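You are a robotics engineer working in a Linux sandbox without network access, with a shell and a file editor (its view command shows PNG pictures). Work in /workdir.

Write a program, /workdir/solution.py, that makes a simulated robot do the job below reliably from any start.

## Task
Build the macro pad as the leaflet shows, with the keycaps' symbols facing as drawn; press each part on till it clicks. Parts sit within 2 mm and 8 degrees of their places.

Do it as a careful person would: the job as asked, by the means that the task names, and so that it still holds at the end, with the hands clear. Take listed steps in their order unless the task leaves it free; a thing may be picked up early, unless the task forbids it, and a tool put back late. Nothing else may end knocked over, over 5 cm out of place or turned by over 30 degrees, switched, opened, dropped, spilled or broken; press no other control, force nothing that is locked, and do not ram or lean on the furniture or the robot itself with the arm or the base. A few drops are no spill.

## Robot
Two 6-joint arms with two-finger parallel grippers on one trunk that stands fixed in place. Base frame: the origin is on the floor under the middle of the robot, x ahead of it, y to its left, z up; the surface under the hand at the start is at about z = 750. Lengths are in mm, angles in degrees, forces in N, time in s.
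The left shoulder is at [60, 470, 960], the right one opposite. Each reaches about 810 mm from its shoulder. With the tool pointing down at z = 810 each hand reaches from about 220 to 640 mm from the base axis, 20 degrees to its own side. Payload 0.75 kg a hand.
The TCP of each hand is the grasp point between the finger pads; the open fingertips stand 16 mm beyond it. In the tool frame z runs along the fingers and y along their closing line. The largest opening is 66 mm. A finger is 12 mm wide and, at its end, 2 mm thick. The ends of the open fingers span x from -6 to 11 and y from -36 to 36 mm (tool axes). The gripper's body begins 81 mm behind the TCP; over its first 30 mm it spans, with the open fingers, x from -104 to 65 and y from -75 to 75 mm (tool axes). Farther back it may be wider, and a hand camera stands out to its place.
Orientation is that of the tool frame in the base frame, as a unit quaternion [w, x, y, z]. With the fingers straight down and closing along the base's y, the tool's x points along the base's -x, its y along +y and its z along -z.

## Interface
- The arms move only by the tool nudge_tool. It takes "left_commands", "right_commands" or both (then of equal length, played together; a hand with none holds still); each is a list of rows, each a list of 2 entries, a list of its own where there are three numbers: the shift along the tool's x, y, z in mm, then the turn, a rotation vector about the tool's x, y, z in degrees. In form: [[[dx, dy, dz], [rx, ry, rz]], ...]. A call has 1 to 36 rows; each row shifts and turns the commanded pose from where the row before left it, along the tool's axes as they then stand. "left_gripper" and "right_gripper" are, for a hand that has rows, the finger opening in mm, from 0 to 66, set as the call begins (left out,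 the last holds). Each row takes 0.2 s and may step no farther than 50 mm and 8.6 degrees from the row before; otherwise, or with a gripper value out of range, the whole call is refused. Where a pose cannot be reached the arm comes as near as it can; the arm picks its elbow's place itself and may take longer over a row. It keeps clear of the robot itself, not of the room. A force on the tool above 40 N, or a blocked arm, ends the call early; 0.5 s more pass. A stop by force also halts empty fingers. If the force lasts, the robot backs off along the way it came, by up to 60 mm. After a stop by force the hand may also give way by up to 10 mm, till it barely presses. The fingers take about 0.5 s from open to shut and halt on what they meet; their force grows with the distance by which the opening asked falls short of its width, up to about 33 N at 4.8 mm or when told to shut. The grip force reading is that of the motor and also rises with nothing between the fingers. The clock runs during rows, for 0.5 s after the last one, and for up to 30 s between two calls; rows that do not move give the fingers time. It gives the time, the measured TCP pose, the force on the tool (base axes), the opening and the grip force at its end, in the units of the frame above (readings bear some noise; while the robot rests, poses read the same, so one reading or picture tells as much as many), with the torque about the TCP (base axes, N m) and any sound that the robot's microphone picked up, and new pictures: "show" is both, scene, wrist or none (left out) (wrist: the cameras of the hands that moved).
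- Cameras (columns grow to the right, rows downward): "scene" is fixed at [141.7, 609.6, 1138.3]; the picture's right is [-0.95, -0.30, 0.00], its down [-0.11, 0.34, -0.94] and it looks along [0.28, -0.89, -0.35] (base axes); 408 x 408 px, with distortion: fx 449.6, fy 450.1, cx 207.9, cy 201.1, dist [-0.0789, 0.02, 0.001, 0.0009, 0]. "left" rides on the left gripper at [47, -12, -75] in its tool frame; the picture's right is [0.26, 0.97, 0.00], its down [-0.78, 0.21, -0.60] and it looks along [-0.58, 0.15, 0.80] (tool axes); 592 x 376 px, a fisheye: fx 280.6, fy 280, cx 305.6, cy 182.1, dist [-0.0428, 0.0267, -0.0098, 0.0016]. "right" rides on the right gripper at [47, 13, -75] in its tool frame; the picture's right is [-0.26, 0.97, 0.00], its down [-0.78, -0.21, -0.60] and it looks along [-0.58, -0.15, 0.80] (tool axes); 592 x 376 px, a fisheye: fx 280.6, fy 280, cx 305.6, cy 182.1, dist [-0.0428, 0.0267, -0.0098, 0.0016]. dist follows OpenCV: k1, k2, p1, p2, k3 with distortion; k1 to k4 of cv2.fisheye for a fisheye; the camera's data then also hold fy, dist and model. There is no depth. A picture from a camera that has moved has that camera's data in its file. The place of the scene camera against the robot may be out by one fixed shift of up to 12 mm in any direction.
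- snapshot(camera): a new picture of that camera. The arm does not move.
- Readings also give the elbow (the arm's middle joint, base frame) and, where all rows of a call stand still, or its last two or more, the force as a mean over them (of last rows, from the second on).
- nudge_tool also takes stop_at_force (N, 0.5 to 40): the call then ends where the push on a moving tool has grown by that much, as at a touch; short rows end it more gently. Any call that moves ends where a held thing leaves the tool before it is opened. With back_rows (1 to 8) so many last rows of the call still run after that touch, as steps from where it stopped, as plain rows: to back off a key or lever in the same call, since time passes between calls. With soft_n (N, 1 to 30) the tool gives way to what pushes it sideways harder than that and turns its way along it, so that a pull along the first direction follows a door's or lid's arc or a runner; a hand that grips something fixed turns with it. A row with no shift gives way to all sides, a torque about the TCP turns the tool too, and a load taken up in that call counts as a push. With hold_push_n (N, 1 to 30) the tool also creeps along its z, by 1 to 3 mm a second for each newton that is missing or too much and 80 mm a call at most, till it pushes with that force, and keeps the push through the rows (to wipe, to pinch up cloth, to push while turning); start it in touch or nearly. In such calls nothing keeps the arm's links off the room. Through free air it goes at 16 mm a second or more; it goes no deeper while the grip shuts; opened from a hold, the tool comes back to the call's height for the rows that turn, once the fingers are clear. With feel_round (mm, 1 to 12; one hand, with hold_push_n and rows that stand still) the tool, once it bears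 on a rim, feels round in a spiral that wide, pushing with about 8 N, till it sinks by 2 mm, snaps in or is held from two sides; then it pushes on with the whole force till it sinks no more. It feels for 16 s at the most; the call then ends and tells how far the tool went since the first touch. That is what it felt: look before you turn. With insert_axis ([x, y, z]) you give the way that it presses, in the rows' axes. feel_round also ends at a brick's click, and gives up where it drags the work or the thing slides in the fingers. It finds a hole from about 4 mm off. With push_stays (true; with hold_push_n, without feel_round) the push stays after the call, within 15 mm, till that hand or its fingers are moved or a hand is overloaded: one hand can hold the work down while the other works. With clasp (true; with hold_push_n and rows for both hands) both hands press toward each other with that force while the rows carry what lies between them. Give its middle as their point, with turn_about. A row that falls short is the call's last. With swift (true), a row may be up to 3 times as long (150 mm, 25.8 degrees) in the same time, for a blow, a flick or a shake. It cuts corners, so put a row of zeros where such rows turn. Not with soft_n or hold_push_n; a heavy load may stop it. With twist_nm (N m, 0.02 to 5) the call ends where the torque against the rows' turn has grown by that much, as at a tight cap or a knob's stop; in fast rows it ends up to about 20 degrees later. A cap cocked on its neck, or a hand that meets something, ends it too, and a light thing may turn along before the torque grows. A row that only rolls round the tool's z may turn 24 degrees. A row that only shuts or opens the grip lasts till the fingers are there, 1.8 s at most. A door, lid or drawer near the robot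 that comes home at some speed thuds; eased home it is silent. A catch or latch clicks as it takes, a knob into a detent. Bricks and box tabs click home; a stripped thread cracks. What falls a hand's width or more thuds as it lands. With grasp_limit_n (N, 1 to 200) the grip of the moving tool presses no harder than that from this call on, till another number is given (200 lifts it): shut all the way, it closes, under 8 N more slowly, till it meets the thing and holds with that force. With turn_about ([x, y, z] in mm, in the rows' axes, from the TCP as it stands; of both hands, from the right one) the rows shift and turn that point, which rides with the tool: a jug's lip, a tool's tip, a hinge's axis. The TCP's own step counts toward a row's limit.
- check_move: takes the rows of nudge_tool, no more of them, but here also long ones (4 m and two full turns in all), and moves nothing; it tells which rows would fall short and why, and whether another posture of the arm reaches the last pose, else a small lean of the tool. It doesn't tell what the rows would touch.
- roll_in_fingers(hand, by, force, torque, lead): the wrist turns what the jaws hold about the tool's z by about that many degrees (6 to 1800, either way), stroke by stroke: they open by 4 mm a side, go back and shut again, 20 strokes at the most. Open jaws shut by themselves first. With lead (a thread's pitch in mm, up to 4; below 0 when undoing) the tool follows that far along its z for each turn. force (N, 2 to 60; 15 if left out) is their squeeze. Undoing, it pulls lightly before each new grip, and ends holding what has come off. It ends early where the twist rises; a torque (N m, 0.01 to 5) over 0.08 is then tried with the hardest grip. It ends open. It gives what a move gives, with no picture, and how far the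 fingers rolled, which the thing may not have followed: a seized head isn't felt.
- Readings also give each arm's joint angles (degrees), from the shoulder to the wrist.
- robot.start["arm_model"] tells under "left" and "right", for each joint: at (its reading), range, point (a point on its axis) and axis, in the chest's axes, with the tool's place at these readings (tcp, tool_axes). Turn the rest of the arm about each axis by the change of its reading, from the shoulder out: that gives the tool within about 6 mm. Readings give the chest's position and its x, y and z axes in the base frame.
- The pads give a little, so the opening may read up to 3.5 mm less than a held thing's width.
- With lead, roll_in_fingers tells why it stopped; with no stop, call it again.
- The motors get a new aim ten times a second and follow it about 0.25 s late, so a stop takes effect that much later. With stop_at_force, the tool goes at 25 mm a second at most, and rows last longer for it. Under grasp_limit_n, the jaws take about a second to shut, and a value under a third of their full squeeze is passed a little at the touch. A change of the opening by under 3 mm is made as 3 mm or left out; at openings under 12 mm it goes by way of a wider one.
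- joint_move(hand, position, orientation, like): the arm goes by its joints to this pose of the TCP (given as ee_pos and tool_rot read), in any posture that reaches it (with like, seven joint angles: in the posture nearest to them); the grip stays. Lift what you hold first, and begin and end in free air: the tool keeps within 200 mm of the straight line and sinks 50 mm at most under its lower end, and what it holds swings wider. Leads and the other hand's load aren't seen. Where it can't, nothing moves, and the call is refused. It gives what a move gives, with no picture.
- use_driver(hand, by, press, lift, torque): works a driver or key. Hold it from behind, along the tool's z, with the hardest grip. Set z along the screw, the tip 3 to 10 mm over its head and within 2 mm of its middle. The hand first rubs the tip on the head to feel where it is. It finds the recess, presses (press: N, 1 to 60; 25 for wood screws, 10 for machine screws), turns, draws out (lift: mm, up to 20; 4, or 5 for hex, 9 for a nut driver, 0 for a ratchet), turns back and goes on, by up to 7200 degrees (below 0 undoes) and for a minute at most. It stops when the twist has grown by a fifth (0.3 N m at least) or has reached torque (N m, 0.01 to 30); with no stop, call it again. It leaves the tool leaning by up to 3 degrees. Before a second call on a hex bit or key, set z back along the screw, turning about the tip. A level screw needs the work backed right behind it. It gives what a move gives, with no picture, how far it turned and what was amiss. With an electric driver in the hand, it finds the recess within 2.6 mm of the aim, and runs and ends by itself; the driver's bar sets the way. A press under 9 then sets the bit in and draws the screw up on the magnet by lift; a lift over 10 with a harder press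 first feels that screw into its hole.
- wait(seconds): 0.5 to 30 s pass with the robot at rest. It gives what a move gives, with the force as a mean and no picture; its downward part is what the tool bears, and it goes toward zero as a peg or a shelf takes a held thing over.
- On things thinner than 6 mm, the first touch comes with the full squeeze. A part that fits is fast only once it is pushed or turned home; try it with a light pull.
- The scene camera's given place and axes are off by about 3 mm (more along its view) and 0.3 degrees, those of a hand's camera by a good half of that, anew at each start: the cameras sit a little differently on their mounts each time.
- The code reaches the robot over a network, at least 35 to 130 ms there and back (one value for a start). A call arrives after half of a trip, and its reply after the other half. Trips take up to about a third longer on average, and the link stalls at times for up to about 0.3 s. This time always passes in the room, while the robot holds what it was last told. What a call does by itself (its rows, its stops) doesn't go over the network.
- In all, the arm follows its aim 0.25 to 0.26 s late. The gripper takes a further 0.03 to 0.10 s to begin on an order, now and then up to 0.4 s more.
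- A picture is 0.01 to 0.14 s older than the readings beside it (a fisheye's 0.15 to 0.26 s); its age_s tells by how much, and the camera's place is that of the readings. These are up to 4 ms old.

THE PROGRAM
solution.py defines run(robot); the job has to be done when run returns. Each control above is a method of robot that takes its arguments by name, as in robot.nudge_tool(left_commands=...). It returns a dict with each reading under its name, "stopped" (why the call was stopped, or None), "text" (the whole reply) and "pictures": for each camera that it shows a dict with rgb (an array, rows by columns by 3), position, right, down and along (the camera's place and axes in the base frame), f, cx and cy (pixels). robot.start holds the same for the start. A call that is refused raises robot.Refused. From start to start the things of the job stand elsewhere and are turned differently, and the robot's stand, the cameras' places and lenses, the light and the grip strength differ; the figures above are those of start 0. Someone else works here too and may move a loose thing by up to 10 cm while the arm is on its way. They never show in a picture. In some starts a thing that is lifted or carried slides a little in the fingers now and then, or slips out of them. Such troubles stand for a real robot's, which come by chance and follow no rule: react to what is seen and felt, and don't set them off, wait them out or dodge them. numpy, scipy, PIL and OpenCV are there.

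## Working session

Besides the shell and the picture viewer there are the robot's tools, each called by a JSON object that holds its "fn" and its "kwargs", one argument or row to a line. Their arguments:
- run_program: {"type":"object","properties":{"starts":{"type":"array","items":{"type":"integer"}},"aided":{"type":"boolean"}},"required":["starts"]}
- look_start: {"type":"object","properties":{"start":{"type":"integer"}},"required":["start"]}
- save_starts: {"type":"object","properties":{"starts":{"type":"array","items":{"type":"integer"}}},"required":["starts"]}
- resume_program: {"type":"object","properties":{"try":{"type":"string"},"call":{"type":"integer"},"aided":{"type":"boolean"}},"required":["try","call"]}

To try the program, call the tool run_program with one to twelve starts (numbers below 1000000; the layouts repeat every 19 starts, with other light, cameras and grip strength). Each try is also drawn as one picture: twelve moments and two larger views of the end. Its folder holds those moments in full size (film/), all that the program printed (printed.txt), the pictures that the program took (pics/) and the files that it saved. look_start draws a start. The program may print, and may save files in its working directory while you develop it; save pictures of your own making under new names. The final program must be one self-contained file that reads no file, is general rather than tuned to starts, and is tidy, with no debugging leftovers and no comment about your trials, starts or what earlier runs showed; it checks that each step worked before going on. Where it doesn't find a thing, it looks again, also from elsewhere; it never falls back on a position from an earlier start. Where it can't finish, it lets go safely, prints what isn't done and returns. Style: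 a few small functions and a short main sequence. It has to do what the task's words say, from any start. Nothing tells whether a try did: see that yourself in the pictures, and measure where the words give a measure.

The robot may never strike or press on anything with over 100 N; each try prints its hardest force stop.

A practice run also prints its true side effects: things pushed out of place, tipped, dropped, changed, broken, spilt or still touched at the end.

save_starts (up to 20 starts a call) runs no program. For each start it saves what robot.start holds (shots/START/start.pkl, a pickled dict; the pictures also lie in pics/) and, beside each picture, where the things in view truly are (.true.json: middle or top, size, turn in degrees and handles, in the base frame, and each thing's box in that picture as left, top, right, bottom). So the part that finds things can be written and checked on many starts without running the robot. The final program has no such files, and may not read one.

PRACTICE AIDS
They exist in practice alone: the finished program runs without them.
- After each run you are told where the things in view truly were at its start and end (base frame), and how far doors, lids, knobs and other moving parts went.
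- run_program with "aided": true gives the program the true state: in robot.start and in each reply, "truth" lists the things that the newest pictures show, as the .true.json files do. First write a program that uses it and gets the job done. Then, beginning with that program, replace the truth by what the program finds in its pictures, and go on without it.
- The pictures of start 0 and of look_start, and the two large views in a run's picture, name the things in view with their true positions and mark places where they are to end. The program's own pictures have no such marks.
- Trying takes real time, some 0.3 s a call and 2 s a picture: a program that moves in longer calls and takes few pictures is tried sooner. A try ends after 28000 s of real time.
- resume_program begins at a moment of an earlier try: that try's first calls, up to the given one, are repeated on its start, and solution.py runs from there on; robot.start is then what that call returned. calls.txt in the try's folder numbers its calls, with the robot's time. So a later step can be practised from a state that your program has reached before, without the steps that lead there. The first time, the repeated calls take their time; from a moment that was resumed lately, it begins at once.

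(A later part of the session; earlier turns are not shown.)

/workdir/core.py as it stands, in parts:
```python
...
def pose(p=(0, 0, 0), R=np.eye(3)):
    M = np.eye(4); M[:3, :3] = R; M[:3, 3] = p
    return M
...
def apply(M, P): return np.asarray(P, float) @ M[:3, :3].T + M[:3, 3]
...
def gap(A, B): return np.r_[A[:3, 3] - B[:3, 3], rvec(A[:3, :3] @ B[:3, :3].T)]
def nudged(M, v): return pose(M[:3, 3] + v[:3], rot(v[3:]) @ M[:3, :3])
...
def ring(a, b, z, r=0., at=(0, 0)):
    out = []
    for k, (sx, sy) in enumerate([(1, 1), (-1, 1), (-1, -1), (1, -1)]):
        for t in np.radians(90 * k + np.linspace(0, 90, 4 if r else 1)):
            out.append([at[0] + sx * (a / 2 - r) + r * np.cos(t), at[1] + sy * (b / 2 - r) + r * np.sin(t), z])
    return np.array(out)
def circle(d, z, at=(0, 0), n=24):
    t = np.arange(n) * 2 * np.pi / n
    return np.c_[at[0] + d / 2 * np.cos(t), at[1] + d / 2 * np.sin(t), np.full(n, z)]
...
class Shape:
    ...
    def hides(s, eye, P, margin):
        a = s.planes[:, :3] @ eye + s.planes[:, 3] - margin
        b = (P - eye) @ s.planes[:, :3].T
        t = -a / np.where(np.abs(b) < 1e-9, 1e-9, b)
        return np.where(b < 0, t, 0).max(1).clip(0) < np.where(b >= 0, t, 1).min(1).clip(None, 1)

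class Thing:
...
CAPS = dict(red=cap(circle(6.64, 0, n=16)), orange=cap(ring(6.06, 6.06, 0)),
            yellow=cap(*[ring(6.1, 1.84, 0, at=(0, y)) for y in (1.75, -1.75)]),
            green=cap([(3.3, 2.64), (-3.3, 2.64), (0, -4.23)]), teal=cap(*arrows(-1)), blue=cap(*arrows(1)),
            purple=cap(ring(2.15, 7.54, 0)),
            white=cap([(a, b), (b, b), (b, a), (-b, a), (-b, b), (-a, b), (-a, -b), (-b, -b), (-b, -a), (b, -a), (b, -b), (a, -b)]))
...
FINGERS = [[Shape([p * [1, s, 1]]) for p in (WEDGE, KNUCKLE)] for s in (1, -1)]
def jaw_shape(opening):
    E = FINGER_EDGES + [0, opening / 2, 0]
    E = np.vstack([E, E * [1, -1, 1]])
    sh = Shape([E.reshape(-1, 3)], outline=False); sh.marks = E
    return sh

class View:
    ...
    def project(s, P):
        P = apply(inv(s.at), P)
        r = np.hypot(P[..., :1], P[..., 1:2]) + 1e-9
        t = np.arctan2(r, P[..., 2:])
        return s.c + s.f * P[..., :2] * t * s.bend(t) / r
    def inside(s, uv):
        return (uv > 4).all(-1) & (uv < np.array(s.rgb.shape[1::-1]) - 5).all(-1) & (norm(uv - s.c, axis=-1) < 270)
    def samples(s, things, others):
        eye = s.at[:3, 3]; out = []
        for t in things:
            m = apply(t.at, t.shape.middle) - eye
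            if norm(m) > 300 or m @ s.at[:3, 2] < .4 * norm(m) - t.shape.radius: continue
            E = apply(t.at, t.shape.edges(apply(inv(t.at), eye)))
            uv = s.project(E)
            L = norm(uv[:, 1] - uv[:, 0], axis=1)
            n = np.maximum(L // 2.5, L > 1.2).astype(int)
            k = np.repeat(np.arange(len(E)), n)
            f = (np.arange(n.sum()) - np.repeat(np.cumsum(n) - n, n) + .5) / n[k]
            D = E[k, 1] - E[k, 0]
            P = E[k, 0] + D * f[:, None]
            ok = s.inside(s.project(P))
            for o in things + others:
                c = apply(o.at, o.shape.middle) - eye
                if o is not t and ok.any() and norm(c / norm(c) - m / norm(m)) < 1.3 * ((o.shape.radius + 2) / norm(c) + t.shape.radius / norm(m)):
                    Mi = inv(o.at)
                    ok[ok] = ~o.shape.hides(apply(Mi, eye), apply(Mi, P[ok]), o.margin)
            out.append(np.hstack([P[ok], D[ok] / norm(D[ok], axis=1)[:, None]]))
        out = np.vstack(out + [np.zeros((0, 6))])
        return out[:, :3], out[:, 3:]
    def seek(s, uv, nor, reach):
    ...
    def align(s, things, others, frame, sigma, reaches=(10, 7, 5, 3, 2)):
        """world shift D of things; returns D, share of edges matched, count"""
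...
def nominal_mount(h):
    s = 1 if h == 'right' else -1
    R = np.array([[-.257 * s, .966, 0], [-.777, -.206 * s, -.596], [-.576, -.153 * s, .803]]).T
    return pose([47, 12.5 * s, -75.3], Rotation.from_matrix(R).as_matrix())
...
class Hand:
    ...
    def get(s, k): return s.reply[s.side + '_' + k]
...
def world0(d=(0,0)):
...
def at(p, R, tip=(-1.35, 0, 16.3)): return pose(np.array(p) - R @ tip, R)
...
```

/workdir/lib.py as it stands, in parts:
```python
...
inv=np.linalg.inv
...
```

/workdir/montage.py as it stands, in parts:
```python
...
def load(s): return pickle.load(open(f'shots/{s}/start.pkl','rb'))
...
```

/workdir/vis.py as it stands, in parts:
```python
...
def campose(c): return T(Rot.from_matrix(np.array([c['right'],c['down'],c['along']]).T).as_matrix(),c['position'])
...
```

View /workdir/v/m.png

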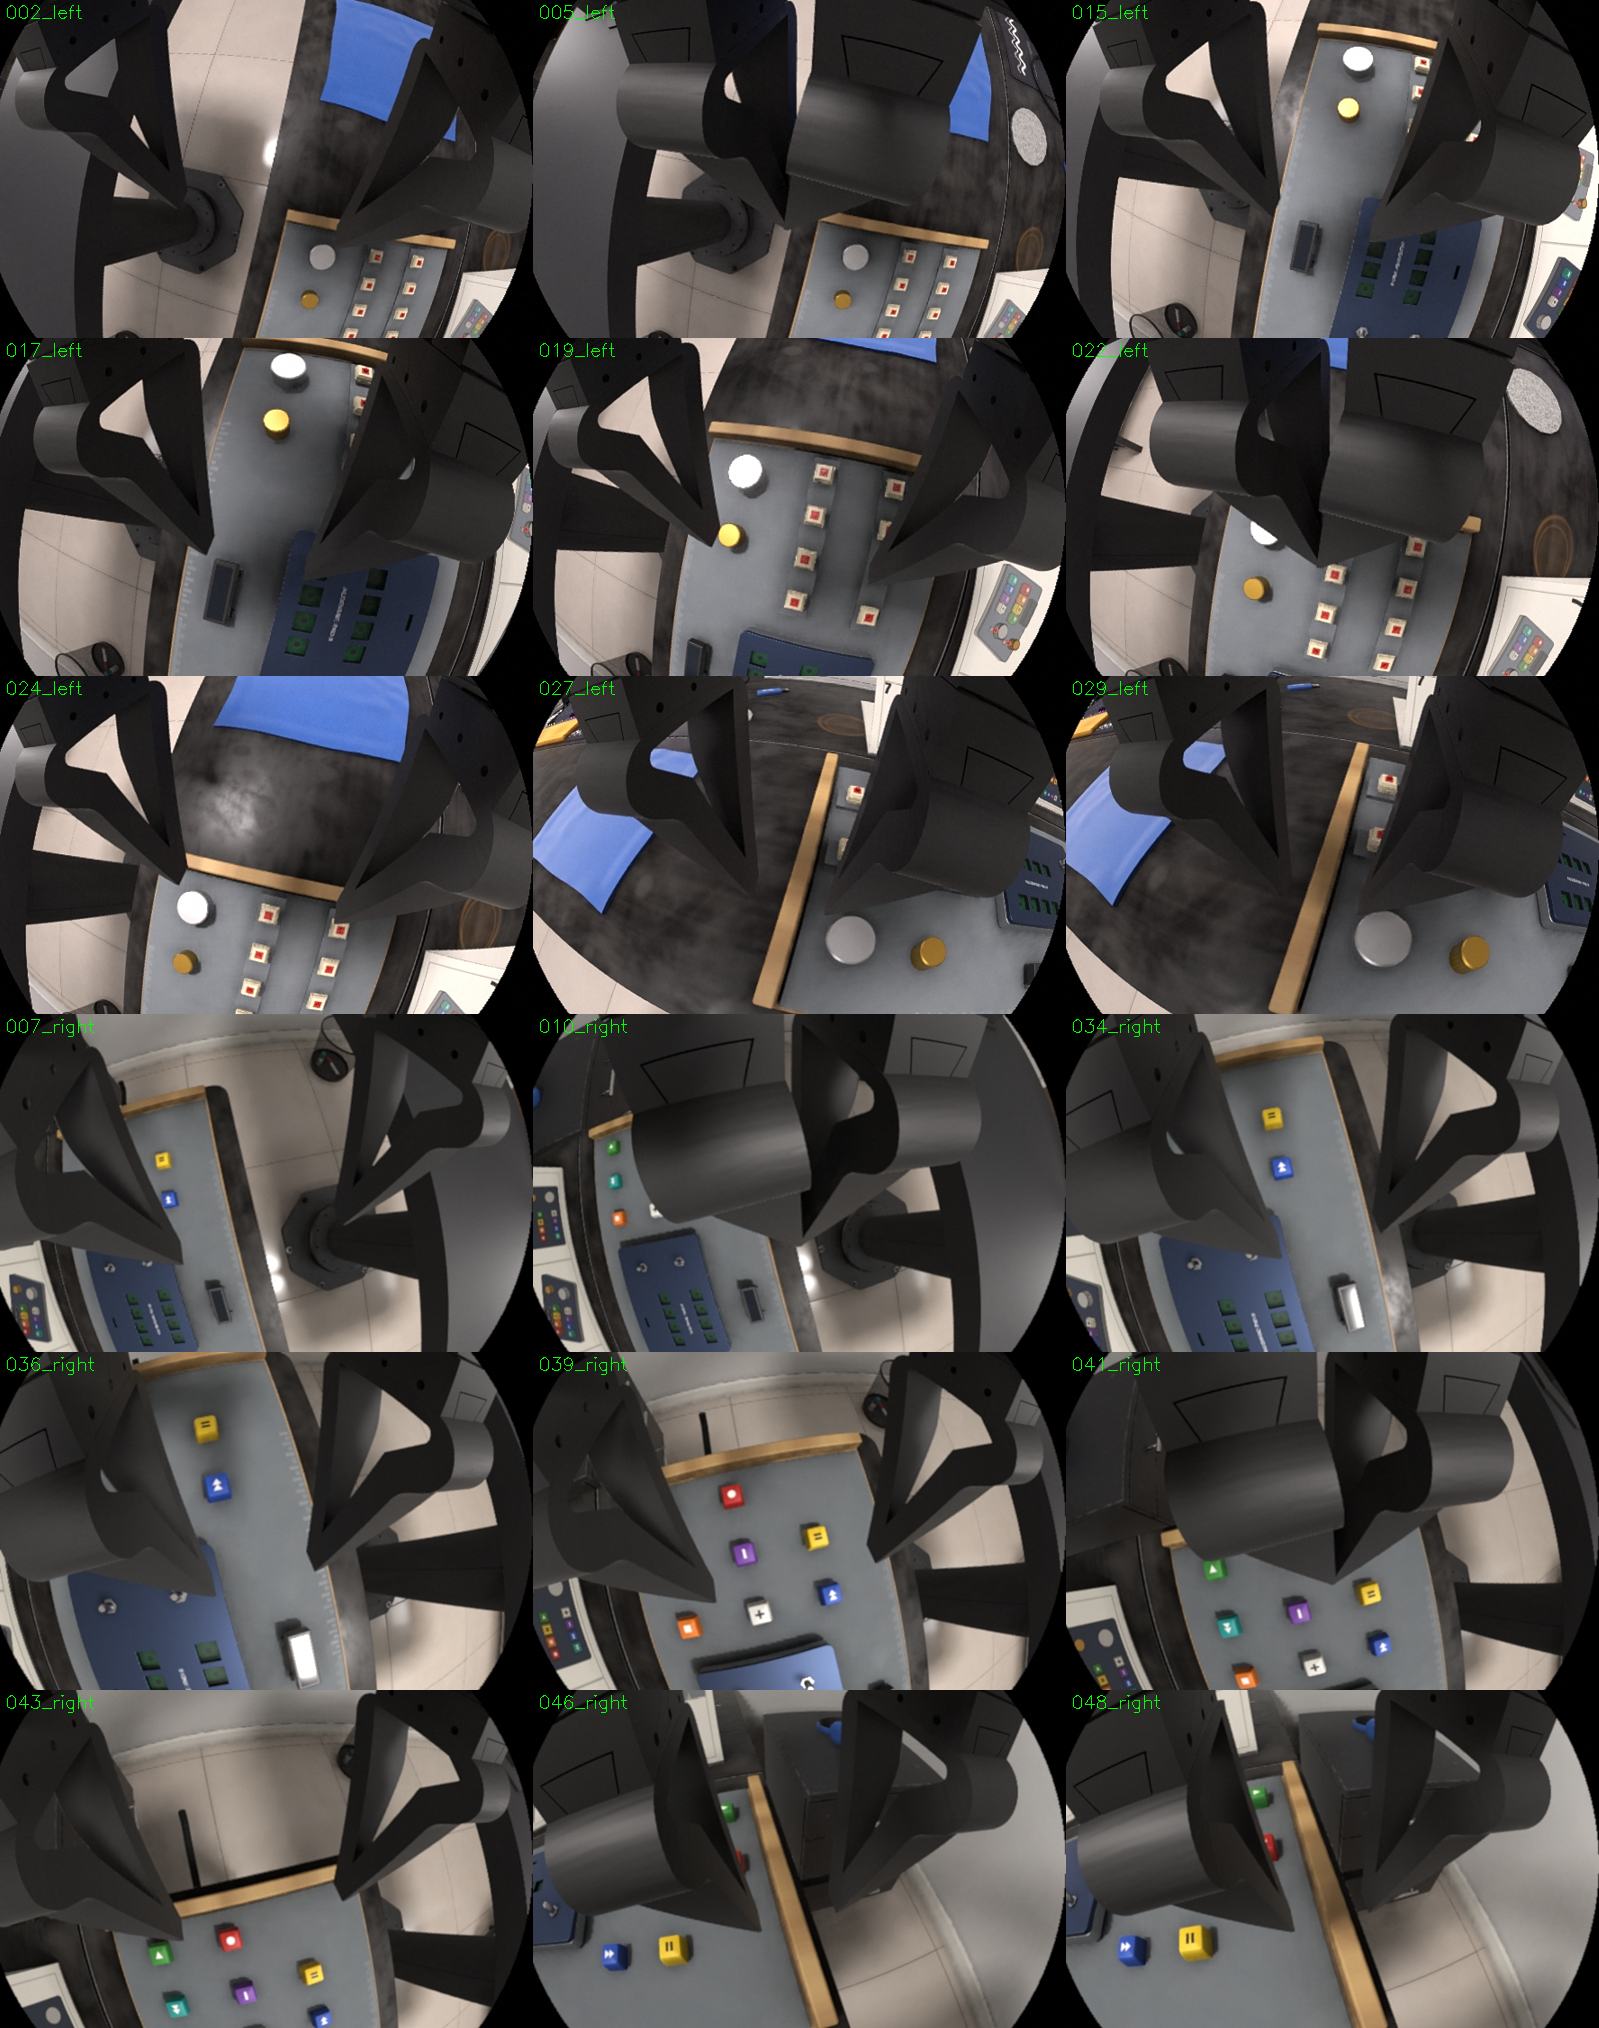

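```bash
cd /workdir && cat > reg.py <<'E'
from core import *
import pickle,glob
DS=[]
for f in sorted(glob.glob('runs/024_*/shots.pkl')):
    d,O=pickle.load(open(f,'rb'));W=list(world0(d[:2]).values())
    for h in ('left','right'):
        S={o['tag']:o for o in O if o['h']==h}
        ms=[]
        for tag in ('B','B2','C','C2','A66'):
            o=S[tag];v=View(o['pic'],nominal_mount(h))
            D,q,n=v.align([Thing('jaws',jaw_shape(o['open']),np.eye(4))],[],pose(v.at[:3,3]),(1.5,1.5,1.5,.12,.12,.12),(24,16,10,6,4,3,2))
            ms.append((q,inv(D)@v.at));print(f[5:16],h,tag,round(q,2),n,gap(ms[-1][1],v.at))
        M=max(ms,key=lambda m:m[0])[1];err=np.zeros(6);qs=[]
        for tag in ('B2','B','C','C0','C2','A66','A0','D','D2'):
            o=S[tag];best=None
            for e0 in [err,np.zeros(6)]+[np.r_[0,0,0,a,b,0] for a in(-3,3) for b in(-3,3)]:
                X=nudged(o['X'],e0);v=View(o['pic'],X@M)
                F=[Thing('f',f_,X@pose([0,sg*o['open']/2,0]),.5) for parts,sg in zip(FINGERS,(1,-1)) for f_ in parts]
                D,q,n=v.align(W,F,pose(apply(X,[0,0,30])),(5,5,5,3,3,3),(30,22,15,10,7,5,3,2))
                if best is None or q>best[0]: best=q,n,inv(D)@X
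                if q>.8: break
            q,n,X=best
            if q>.6: err=gap(X,o['X'])
            qs.append((tag,round(q,2),n,gap(X,o['X']).round(1).tolist()))
            DS.append(dict(o,run=f[5:-10],d=d,M=M,Xt=X,q=q,n=n))
        for x in qs: print('    ',x)
pickle.dump(DS,open('ds.pkl','wb'))
E
sed -i 's/if norm(m) > 300 or/if norm(m) > 400 or/' core.py; time python3 reg.py > v/reg.txt; head -84 v/reg.txt
```

```text
024_start0/ left B 0.94 277 [ 0.62  1.27 -2.66 -0.05  0.06  0.03]
024_start0/ left B2 0.97 277 [ 0.61  1.13 -2.65 -0.08  0.09 -0.04]
024_start0/ left C 0.91 276 [ 0.4   1.22 -2.26 -0.08  0.05 -0.  ]
024_start0/ left C2 0.83 275 [ 0.48  1.16 -2.55 -0.07  0.1  -0.03]
024_start0/ left A66 0.89 276 [ 0.45  1.14 -2.27 -0.06 -0.   -0.06]
     ('B2', np.float64(0.89), 774, [2.1, 1.7, 2.6, -1.0, 2.4, 3.9])
     ('B', np.float64(0.88), 677, [1.5, 1.5, 2.5, -1.2, 2.5, 3.7])
     ('C', np.float64(0.87), 568, [2.1, 1.0, 2.4, -0.9, 2.3, 4.0])
     ('C0', np.float64(0.93), 288, [1.9, 0.9, 3.1, -0.9, 2.1, 4.1])
     ('C2', np.float64(0.95), 305, [2.2, 1.2, 3.2, -1.1, 1.9, 4.2])
     ('A66', np.float64(0.86), 321, [0.8, 0.6, 3.7, -1.1, 1.9, 3.9])
     ('A0', np.float64(0.85), 304, [0.7, 0.5, 4.1, -1.1, 2.0, 3.8])
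     ('D', np.float64(0.78), 143, [-0.5, -0.4, 1.5, -0.7, 0.9, 4.4])
     ('D2', np.float64(0.69), 118, [-0.2, 0.4, 1.2, -1.1, 0.8, 4.9])
024_start0/ right B 0.97 287 [ 0.05 -0.45  0.51 -0.01  0.05 -0.09]
024_start0/ right B2 0.98 287 [ 0.07 -0.43  0.53  0.    0.03 -0.09]
024_start0/ right C 0.95 286 [-0.06 -0.44  1.03  0.06 -0.07 -0.09]
024_start0/ right C2 0.95 285 [-0.08 -0.43  0.93  0.04 -0.03 -0.09]
024_start0/ right A66 0.88 286 [-0.02 -0.42  1.04  0.07 -0.09 -0.1 ]
     ('B2', np.float64(0.92), 724, [2.1, 1.0, 2.8, 1.4, 0.2, -1.3])
     ('B', np.float64(0.9), 682, [2.1, 0.6, 3.4, 1.6, 0.1, -1.1])
     ('C', np.float64(0.87), 467, [2.3, -0.3, 2.3, 1.4, -0.2, -1.2])
     ('C0', np.float64(0.87), 310, [3.1, -0.4, 2.1, 1.1, -0.3, -1.3])
     ('C2', np.float64(0.9), 292, [2.5, -0.5, 1.7, 0.9, -0.6, -1.3])
     ('A66', np.float64(0.9), 666, [1.5, -0.1, 3.5, 1.7, 0.2, -0.8])
     ('A0', np.float64(0.88), 394, [2.2, 0.2, 4.2, 1.5, 0.4, -0.8])
     ('D', np.float64(0.94), 169, [-0.2, 2.9, 1.6, 1.0, 0.0, -1.3])
     ('D2', np.float64(0.94), 186, [-0.2, 2.8, 0.4, 1.2, -0.2, -1.2])
024_start1/ left B 0.94 285 [ 1.77  0.8   0.91 -0.07  0.03  0.14]
024_start1/ left B2 0.93 285 [1.83 0.79 0.8  0.   0.03 0.08]
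024_start1/ left C 0.89 281 [ 1.89  0.59  0.88 -0.12 -0.    0.04]
024_start1/ left C2 0.86 281 [ 1.86  0.54  0.5  -0.07  0.07 -0.02]
024_start1/ left A66 0.85 284 [ 1.82  0.69  1.02 -0.09  0.03  0.1 ]
     ('B2', np.float64(0.76), 630, [-1.9, -0.4, 0.7, 0.6, -1.6, -3.3])
     ('B', np.float64(0.82), 526, [-2.6, 0.1, 0.2, 0.8, -1.8, -3.3])
     ('C', np.float64(0.78), 486, [-1.8, 0.0, 0.3, 0.5, -1.4, -3.3])
     ('C0', np.float64(0.87), 283, [0.2, 1.1, -0.5, -0.1, -0.5, -3.4])
     ('C2', np.float64(0.87), 286, [-0.6, -0.2, 0.1, 0.3, -0.8, -3.4])
     ('A66', np.float64(0.77), 246, [-0.4, 4.1, 1.7, -0.5, -0.8, -3.4])
     ('A0', np.float64(0.79), 257, [0.2, 5.2, 2.8, -0.6, -0.6, -3.5])
     ('D', np.float64(0.71), 147, [0.3, 1.5, 0.2, -0.6, -0.1, -3.3])
     ('D2', np.float64(0.65), 164, [0.1, 0.1, 1.5, 0.2, 0.3, -3.2])
024_start1/ right B 0.85 285 [ 1.   -0.76  0.5  -0.05  0.01 -0.13]
024_start1/ right B2 0.89 286 [ 0.96 -0.72  0.69 -0.1  -0.   -0.06]
024_start1/ right C 0.88 283 [ 1.09 -0.46  0.69 -0.02 -0.09  0.06]
024_start1/ right C2 0.87 283 [ 1.15 -0.48  0.64 -0.05 -0.14  0.06]
024_start1/ right A66 0.89 283 [ 1.08 -0.72  0.55 -0.   -0.06 -0.12]
     ('B2', np.float64(0.83), 477, [3.9, -3.2, 4.9, 1.9, 1.6, -3.7])
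     ('B', np.float64(0.8), 491, [2.9, -2.5, 4.8, 1.7, 1.4, -3.4])
     ('C', np.float64(0.8), 432, [3.4, -2.8, 4.2, 2.0, 1.1, -3.4])
     ('C0', np.float64(0.78), 323, [3.9, -3.8, 3.5, 2.3, 1.2, -3.4])
     ('C2', np.float64(0.84), 290, [3.5, -2.6, 4.3, 1.6, 0.7, -3.5])
     ('A66', np.float64(0.9), 238, [1.1, -1.3, 3.6, 1.7, 1.1, -3.5])
     ('A0', np.float64(0.83), 278, [1.3, -2.1, 4.0, 2.0, 1.1, -3.4])
     ('D', np.float64(0.91), 152, [-0.3, 0.1, 1.4, 2.1, 0.1, -3.7])
     ('D2', np.float64(0.96), 162, [-0.3, -0.4, 2.1, 1.8, 0.2, -3.8])
024_start13 left B 0.96 285 [ 0.11  0.8  -0.06  0.14  0.05 -0.09]
024_start13 left B2 0.94 287 [ 0.05  0.85  0.01  0.2   0.1  -0.09]
024_start13 left C 0.9 283 [ 0.12  0.71  0.04  0.12  0.01 -0.13]
024_start13 left C2 0.91 282 [ 0.18  0.6  -0.15  0.13  0.05 -0.2 ]
024_start13 left A66 0.88 283 [ 0.08  0.78  0.07  0.16  0.06 -0.12]
     ('B2', np.float64(0.84), 595, [2.5, 3.2, 0.8, -0.4, -0.1, -0.5])
     ('B', np.float64(0.86), 499, [0.9, 2.4, 0.2, -0.4, -0.7, -0.7])
     ('C', np.float64(0.87), 514, [2.3, 2.3, 1.5, -0.6, -0.1, -0.5])
     ('C0', np.float64(0.96), 273, [2.3, 3.1, 1.4, -1.2, -0.0, -0.4])
     ('C2', np.float64(0.95), 293, [1.9, 2.5, 2.2, -1.1, -0.2, -0.3])
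     ('A66', np.float64(0.95), 226, [0.1, 1.3, 1.7, -0.6, -0.3, -0.2])
     ('A0', np.float64(0.96), 225, [-0.5, 1.2, 0.5, -0.6, -0.6, -0.1])
     ('D', np.float64(0.78), 132, [0.9, 3.1, -0.6, -1.6, 0.7, -0.5])
     ('D2', np.float64(0.66), 162, [0.9, 2.8, -0.3, -1.3, 0.6, -0.4])
024_start13 right B 0.94 296 [-2.21  0.77  2.23 -0.08  0.01 -0.11]
024_start13 right B2 0.93 296 [-2.24  0.76  2.3  -0.12  0.03 -0.08]
024_start13 right C 0.94 291 [-2.15  0.89  2.25 -0.04 -0.04 -0.07]
024_start13 right C2 0.9 290 [-2.04  0.95  1.99 -0.06 -0.08 -0.05]
024_start13 right A66 0.88 291 [-2.18  0.83  2.09 -0.01 -0.04 -0.14]
     ('B2', np.float64(0.82), 457, [-3.2, 1.7, -2.0, -1.2, -0.7, -0.1])
     ('B', np.float64(0.86), 464, [-2.8, 2.0, -2.6, -1.7, -1.0, -0.4])
     ('C', np.float64(0.84), 398, [-2.2, 0.5, -3.6, -1.9, -0.5, -0.3])
     ('C0', np.float64(0.8), 294, [-2.1, 0.4, -3.8, -2.3, -0.2, -0.3])
     ('C2', np.float64(0.85), 290, [-2.4, 0.3, -3.9, -2.5, -0.1, -0.3])
     ('A66', np.float64(0.88), 372, [-2.8, 1.3, -2.9, -1.5, -1.5, -0.7])
     ('A0', np.float64(0.86), 320, [-2.5, 1.2, -2.8, -1.5, -1.3, -0.6])
     ('D', np.float64(0.93), 153, [0.1, 2.2, 0.3, -1.4, -1.8, 0.3])
     ('D2', np.float64(0.9), 165, [-0.1, 2.7, 1.0, -1.4, -1.6, 0.2])
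real	0m31.352s
user	0m31.093s
sys	0m0.157s
```

```bash
cd /workdir && cat > t9.py <<'E'
from core import *
from vis import campose
import pickle
DS=pickle.load(open('ds.pkl','rb'))
print(np.sort([o['q'] for o in DS])[:20])
for o in DS:
    if o['tag']=='B': print(o['run'],o['h'],gap(inv(o['X'])@campose(o['pic']),nominal_mount(o['h'])),gap(o['M'],nominal_mount(o['h'])),gap(o['Xt'],o['X']).round(1))
def ortho(o,z,x0,x1,y0,y1,s):
    v=View(o['pic'],o['Xt']@o['M'])
    X,Y=np.meshgrid(np.arange(x1,x0,-1/s)+o['d'][0],np.arange(y1,y0,-1/s)+o['d'][1],indexing='ij')
    uv=v.project(np.stack([X,Y,X*0+z],-1)).astype(np.float32)
    im=cv2.remap(v.rgb,uv,None,cv2.INTER_CUBIC)[:,:,::-1];im=(255*(im/255.)**.7).astype(np.uint8).copy()
    for x in range(x0,x1,20): cv2.putText(im,str(x),(0,int((x1-x)*s)),0,.35,(0,255,0));cv2.line(im,(0,int((x1-x)*s)),(40,int((x1-x)*s)),(0,255,0))
    for y in range(y0,y1,20): cv2.putText(im,str(y),(int((y1-y)*s),50),0,.35,(0,255,0));cv2.line(im,(int((y1-y)*s),0),(int((y1-y)*s),40),(0,255,0))
    return im
G={(o['run'],o['h'],o['tag']):o for o in DS}
r='024_start0'
a=np.hstack([ortho(G[r,'left',t],z,240,520,-20,200,2.4) for t,z in [('C',758),('C2',773),('D',773)]])
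b=np.hstack([ortho(G[r,'right',t],z,240,520,-380,-160,2.4) for t,z in [('C',758),('C2',773),('D',773)]])
cv2.imwrite('v/m.png',np.vstack([a,b]))
E
python3 t9.py
```

```text
[0.5  0.58 0.65 0.65 0.65 0.66 0.68 0.69 0.7  0.71 0.72 0.72 0.72 0.72 0.73 0.75 0.76 0.76 0.77 0.77]
024_start0 left [ 0.11  0.4  -0.31  0.01 -0.    0.1 ] [ 0.61  1.13 -2.65 -0.08  0.09 -0.04] [ 1.5  1.5  2.5 -1.2  2.5  3.7]
024_start0 right [ 0.82  0.3   0.27 -0.14 -0.   -0.05] [ 0.07 -0.43  0.53  0.    0.03 -0.09] [ 2.1  0.6  3.4  1.6  0.1 -1.1]
024_start1 left [ 0.14 -0.28 -0.82 -0.05 -0.1  -0.01] [ 1.77  0.8   0.91 -0.07  0.03  0.14] [-2.6  0.1  0.2  0.8 -1.8 -3.3]
024_start1 right [-0.11  0.66 -0.36  0.07 -0.14 -0.13] [ 1.08 -0.72  0.55 -0.   -0.06 -0.12] [ 2.9 -2.5  4.8  1.7  1.4 -3.4]
024_start13 left [ 0.24  0.68 -0.16  0.02 -0.    0.07] [ 0.11  0.8  -0.06  0.14  0.05 -0.09] [ 0.9  2.4  0.2 -0.4 -0.7 -0.7]
024_start13 right [ 0.58 -0.1   0.27  0.16 -0.1  -0.08] [-2.21  0.77  2.23 -0.08  0.01 -0.11] [-2.8  2.  -2.6 -1.7 -1.  -0.4]
024_start15 left [ 0.77 -0.56 -0.38 -0.09 -0.17 -0.12] [ 0.84 -1.44 -0.57  0.02  0.07 -0.02] [ 0.7 -0.4  3.9 -1.5 -0.9  1.1]
024_start15 right [-0.4  -0.28 -0.25  0.12 -0.16 -0.04] [-0.96  0.6   0.75 -0.03  0.15 -0.06] [ 0.6 -0.5 -2.3 -0.8 -1.7  1.7]
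024_start16 left [ 0.55  0.28 -0.09 -0.15 -0.1   0.08] [ 1.36  0.59  1.14  0.02  0.11 -0.03] [ 3.2  1.7  4.8 -2.   2.2  3.6]
024_start16 right [ 0.82 -0.52  0.19  0.06 -0.03 -0.07] [ 0.46 -1.27  0.95 -0.11  0.06 -0.  ] [ 0.8 -1.   1.6  0.7  0.4 -0.6]
024_start18 left [ 0.26  0.32 -0.15 -0.06 -0.15 -0.01] [-0.22  1.8  -1.8  -0.2  -0.03  0.12] [-1.2  0.6 -2.   0.7 -2.6 -2.8]
024_start18 right [ 0.55  0.04  0.16  0.03 -0.03 -0.03] [-0.25 -0.05  0.16 -0.19  0.13 -0.03] [ 3.9 -0.2  6.5  2.8  1.2 -5.9]
024_start3 left [-0.    0.51 -0.81 -0.01 -0.05 -0.01] [ 0.38  1.65 -1.45 -0.08  0.11  0.07] [ 1.5  7.5 -5.4  3.8 -1.1 -4.2]
024_start3 right [ 0.39  0.36 -0.21  0.05 -0.    0.04] [-1.59 -0.39  1.3  -0.04  0.05  0.03] [ 0.4 -1.5  0.8  0.2 -0.   3.4]
024_start6 left [-0.12  0.38 -0.51  0.09  0.02  0.  ] [-1.89  1.81  1.88 -0.01  0.01  0.06] [-3.3 -4.   0.1 -0.4 -3.3 -0.9]
024_start6 right [ 0.66  0.72 -0.19  0.07 -0.2  -0.16] [-0.54 -0.64  2.37 -0.14 -0.03  0.05] [ 2.3 -2.7  3.4  0.7  0.1 -0.1]
```

View /workdir/v/m.png

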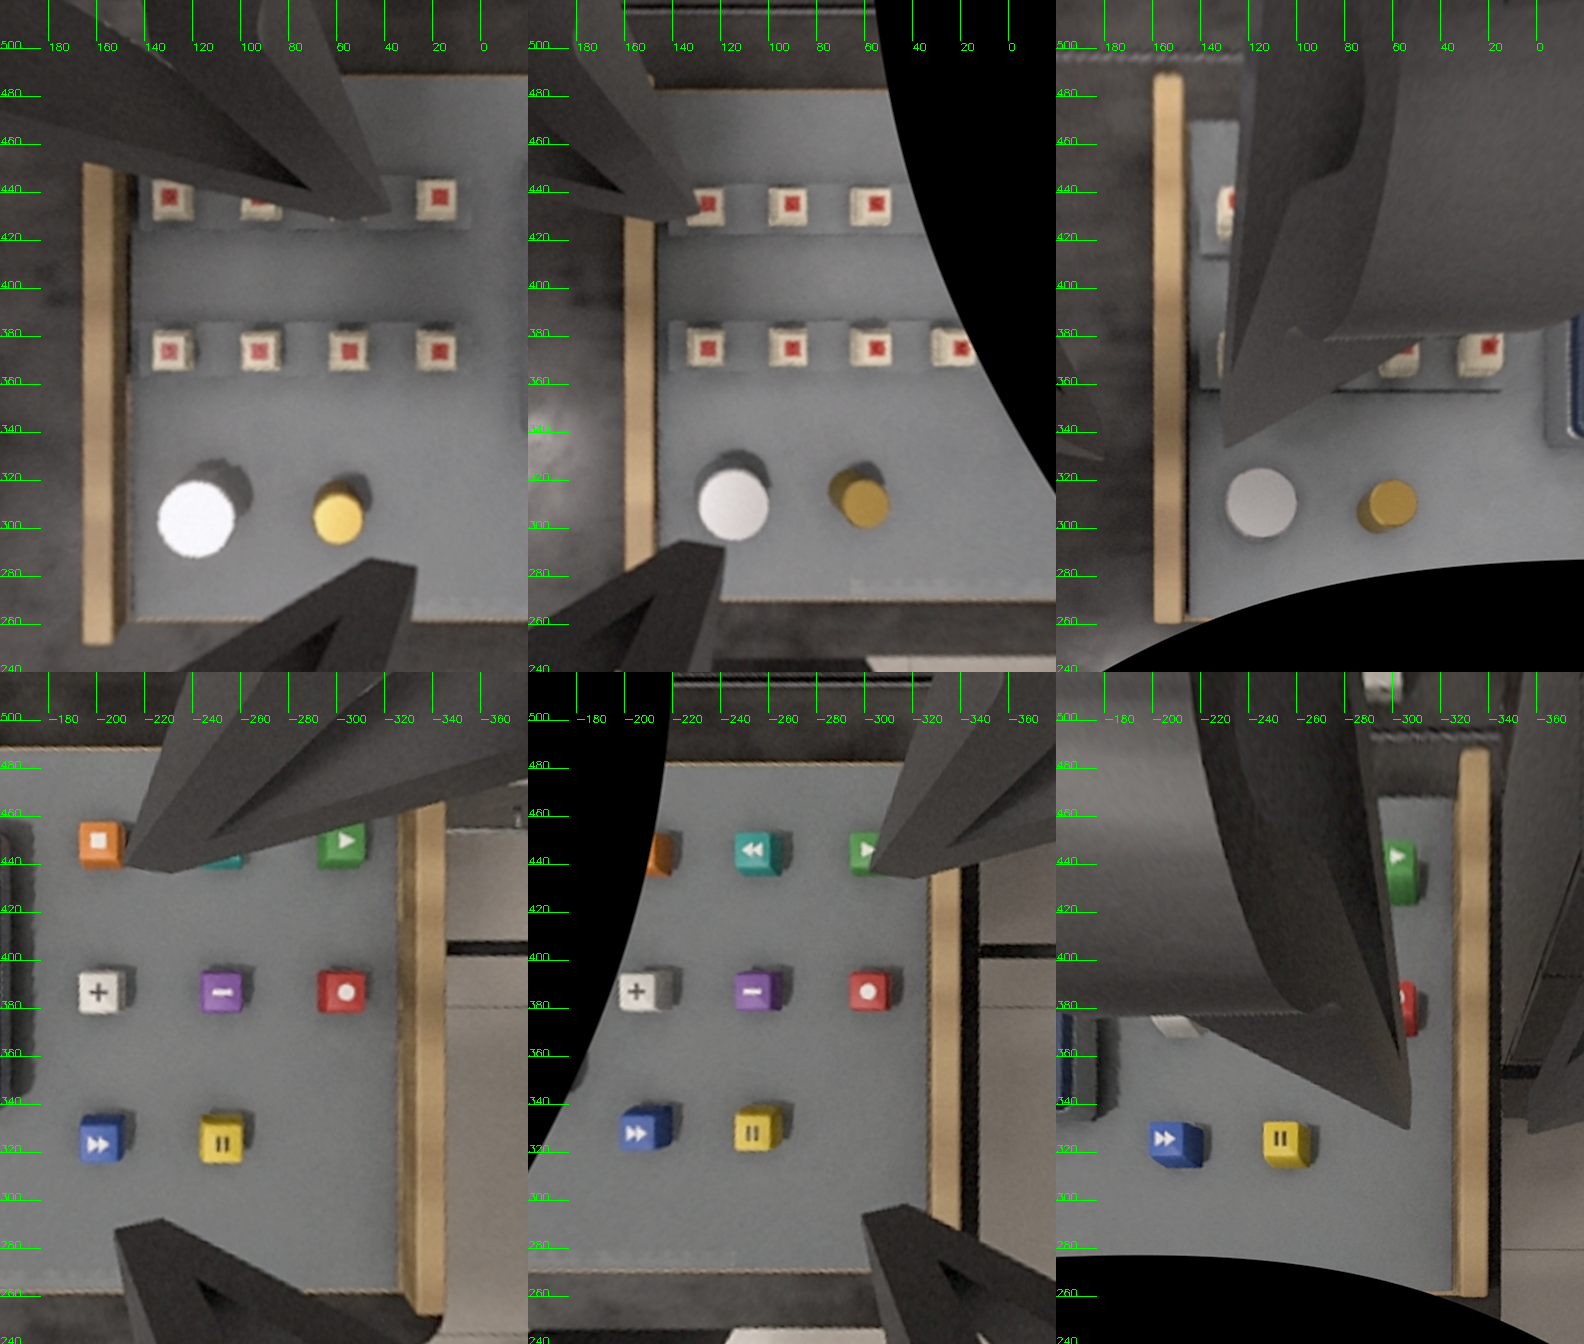

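```bash
cd /workdir && cat > t10.py <<'E'
from core import *
import pickle
from scipy.optimize import least_squares
DS=[o for o in pickle.load(open('ds.pkl','rb')) if o['q']>.8 and o['n']>280]
print(len(DS))
# straight edges: name -> (axis of run, lateral, z, from, to)
E=dict(Lout=(0,159,773,270,480),Lin=(0,147,773,270,480),Rout=(0,-339,773,270,480),Rin=(0,-327,773,270,480),front=(1,261.5,758,-320,140),back=(1,488.5,758,-320,140),
 Lf=(1,261,773,149,157),Rf=(1,261,773,-337,-329),Lb=(1,489,773,149,157),Rb=(1,489,773,-337,-329),
 s1f=(1,364,764,8,138),s1b=(1,386,764,8,138),s2f=(1,424,764,8,138),s2b=(1,446,764,8,138))
V=[]
for o in DS:
    v=View(o['pic'],o['Xt']@o['M']);v.F=[Thing('f',f_,o['Xt']@pose([0,sg*o['open']/2,0]),1.5) for parts,sg in zip(FINGERS,(1,-1)) for f_ in parts]+list(world0(o['d'][:2]).values());v.d=o['d'];V.append(v)
def pts(e,l,z,d):
    t=np.linspace(e[3],e[4],40 if e[4]-e[3]>20 else 5);P=np.c_[t,t*0+l,t*0+z]
    return (P if e[0]==0 else P[:,[1,0,2]])+d
for k,e in E.items():
    l,z=e[1:3]
    for reach in (5,3,2):
        ob=[]
        for v in V:
            P=pts(e,l,z,v.d);uv=v.project(P);ok=v.inside(uv)&(norm(P-v.at[:3,3],axis=1)<300)
            for o in v.F:
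                Mi=inv(o.at);ok&=~o.shape.hides(apply(Mi,v.at[:3,3]),apply(Mi,P),o.margin)
            if ok.sum()<3: continue
            nor=(v.project(P+.1*np.eye(3)[e[0]])-uv)[:,::-1]*[1,-1];nor/=norm(nor,axis=1)[:,None]
            off,w=v.seek(uv[ok],nor[ok],reach);ob.append((v,ok,uv[ok]+nor[ok]*off[:,None],nor[ok],w))
        f=lambda x:np.concatenate([((v.project(pts(e,*x,v.d)[ok])-u)*n).sum(1)*w for v,ok,u,n,w in ob])
        r=least_squares(f,[l,z],loss='cauchy',f_scale=.5);l,z=r.x
    print(k,r.x,len(r.fun),np.median(abs(r.fun)).round(2),np.mean(np.concatenate([o[4] for o in ob])).round(2))
C={}
for v,o in zip(V,DS):
    W=world0(v.d[:2]);eye=v.at[:3,3]
    def col(P,skip):
        uv=v.project(P);ok=v.inside(uv)
        for b in v.F:
            if b.name!=skip: Mi=inv(b.at);ok&=~b.shape.hides(apply(Mi,eye),apply(Mi,P),b.margin)
        if ok.mean()<(.9 if skip else .05): return None
        u=uv[ok].round().astype(int);return np.median(v.rgb[u[:,1],u[:,0]],0)+1
    X,Y=np.meshgrid(np.arange(270,480,5),np.arange(-320,140,5));mat=col(np.c_[X.ravel(),Y.ravel(),X.ravel()*0+758]+v.d,None)
    C.setdefault('mat',[]).append(mat/100)
    for k,t in W.items():
        P={'pad':circle(100,0),'gold':circle(10,17),'silver':circle(15,17.4),'display':ring(8,30,0,3)}.get(k,circle(11,11.7) if k in CAPS else circle(3,17))
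        c=col(apply(t.at,P),k)
        if c is not None: C.setdefault(k if k[1] not in '01234567' else 'stem',[]).append(c/mat)
        if k[1] in '01234567':
            c=col(apply(t.at,ring(10.5,10.5,14.6,2)),k)
            if c is not None: C.setdefault('body',[]).append(c/mat)
for k,c in C.items():
    c=np.array(c,np.float32);h=cv2.cvtColor(c[None],cv2.COLOR_RGB2HSV)[0];h[:,0]=(h[:,0]+30)%360-30
    print(k,len(c),'rgb',np.median(c,0),'H',np.percentile(h[:,0],[0,5,50,95,100]).round(),'S',np.percentile(h[:,1],[0,5,50,95,100]),'V',np.percentile(h[:,2],[0,5,50,95,100]))
E
python3 t10.py
```

```text
81
Lout [159.73 771.15] 675 0.14 1.0
Lin [147.85 771.79] 725 0.11 1.0
Rout [-340.22  769.95] 609 0.29 1.0
Rin [-327.91  770.98] 675 0.14 1.0
front [259.82 755.86] 818 0.18 1.0
back [489.92 756.08] 533 0.14 1.0
Lf [260.77 772.17] 29 0.11 1.0
Rf [259.93 770.38] 35 0.08 1.0
Lb [484.37 817.8 ] 13 0.03 0.33Traceback (most recent call last):
  File "/workdir/t10.py", line 28, in <module>
    r=least_squares(f,[l,z],loss='cauchy',f_scale=.5);l,z=r.x
    return func(*args, **kwargs)
    vector_fun = VectorFunction(
        fun_wrapped,
    ...<6 lines>...
        workers=workers
    )
    self._update_fun()
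    ~~~~~~~~~~~~~~~~^^
    self.f = self.fun_wrapped(xp_copy(self.x))
             ~~~~~~~~~~~~~~~~^^^^^^^^^^^^^^^^^
    return np.atleast_1d(self.fun(x))
                         ~~~~~~~~^^^
    return self.f(x, *self.args, **self.kwargs)
           ~~~~~~^^^^^^^^^^^^^^^^^^^^^^^^^^^^^^
  File "/workdir/t10.py", line 27, in <lambda>
    f=lambda x:np.concatenate([((v.project(pts(e,*x,v.d)[ok])-u)*n).sum(1)*w for v,ok,u,n,w in ob])
               ~~~~~~~~~~~~~~^^^^^^^^^^^^^^^^^^^^^^^^^^^^^^^^^^^^^^^^^^^^^^^^^^^^^^^^^^^^^^^^^^^^^^
ValueError: need at least one array to concatenate
```

```bash
cd /workdir && sed -i "s/,Lb=(1,489,773,149,157),Rb=(1,489,773,-337,-329)//" t10.py && python3 t10.py | tail -22
```

```text
back [489.92 756.08] 533 0.14 1.0
Lf [260.77 772.17] 29 0.11 1.0
Rf [259.93 770.38] 35 0.08 1.0
s1f [367.2  768.39] 1225 0.11 0.6
s1b [386.02 758.33] 1058 0.23 0.74
s2f [424.42 761.15] 877 0.17 0.61
s2b [446.25 760.51] 495 0.47 0.77
mat 81 rgb [0.93 0.95 0.96] H [  0.  33. 195. 300. 300.] S [0.   0.01 0.04 0.14 0.14] V [0.69 0.75 0.96 1.19 1.42]
stem 202 rgb [1.51 0.52 0.43] H [ 2.  3.  5.  9. 14.] S [0.36 0.51 0.7  0.78 0.83] V [0.85 1.16 1.51 1.85 2.16]
body 190 rgb [2.05 1.86 1.59] H [27. 33. 36. 39. 58.] S [0.16 0.19 0.23 0.27 0.29] V [1.08 1.5  2.05 2.47 2.68]
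silver 28 rgb [2.72 2.67 2.7 ] H [-14.  10.  28. 312. 322.] S [0.02 0.02 0.04 0.07 0.07] V [1.77 1.88 2.75 3.27 3.39]
display 47 rgb [0.46 0.48 0.51] H [ -1.   5. 218. 248. 297.] S [0.02 0.03 0.11 0.22 0.29] V [0.37 0.4  0.51 2.52 2.79]
pad 17 rgb [0.7  0.84 1.01] H [214. 216. 223. 224. 225.] S [0.23 0.28 0.33 0.36 0.36] V [0.58 0.59 1.01 1.55 1.66]
gold 29 rgb [2.14 1.62 0.66] H [37. 38. 39. 59. 78.] S [0.03 0.19 0.68 0.71 0.72] V [1.38 1.45 2.14 2.9  3.07]
white 30 rgb [2.27 2.14 2.03] H [23. 24. 29. 36. 40.] S [0.08 0.09 0.1  0.12 0.12] V [1.94 1.99 2.27 2.35 2.36]
purple 33 rgb [1.2  0.74 1.48] H [274. 275. 276. 278. 278.] S [0.46 0.47 0.51 0.54 0.54] V [0.92 0.98 1.48 1.54 1.56]
yellow 38 rgb [2.31 1.9  0.6 ] H [43. 44. 45. 47. 47.] S [0.68 0.68 0.74 0.8  0.81] V [1.44 1.75 2.31 2.45 2.52]
red 28 rgb [1.63 0.44 0.4 ] H [1. 2. 2. 4. 5.] S [0.62 0.68 0.75 0.77 0.77] V [1.05 1.06 1.63 1.78 1.81]
blue 33 rgb [0.74 0.94 1.67] H [224. 224. 227. 228. 228.] S [0.51 0.52 0.58 0.66 0.67] V [1.33 1.51 1.67 1.76 1.82]
orange 15 rgb [2.17 1.14 0.51] H [22. 22. 23. 24. 24.] S [0.72 0.72 0.77 0.8  0.8 ] V [2.05 2.07 2.17 2.27 2.29]
teal 15 rgb [0.58 1.43 1.34] H [172. 172. 173. 175. 175.] S [0.52 0.53 0.58 0.63 0.63] V [1.26 1.32 1.43 1.5  1.52]
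green 8 rgb [0.61 1.19 0.55] H [112. 113. 114. 114. 114.] S [0.51 0.51 0.54 0.55 0.55] V [0.92 0.93 1.19 1.32 1.34]
```

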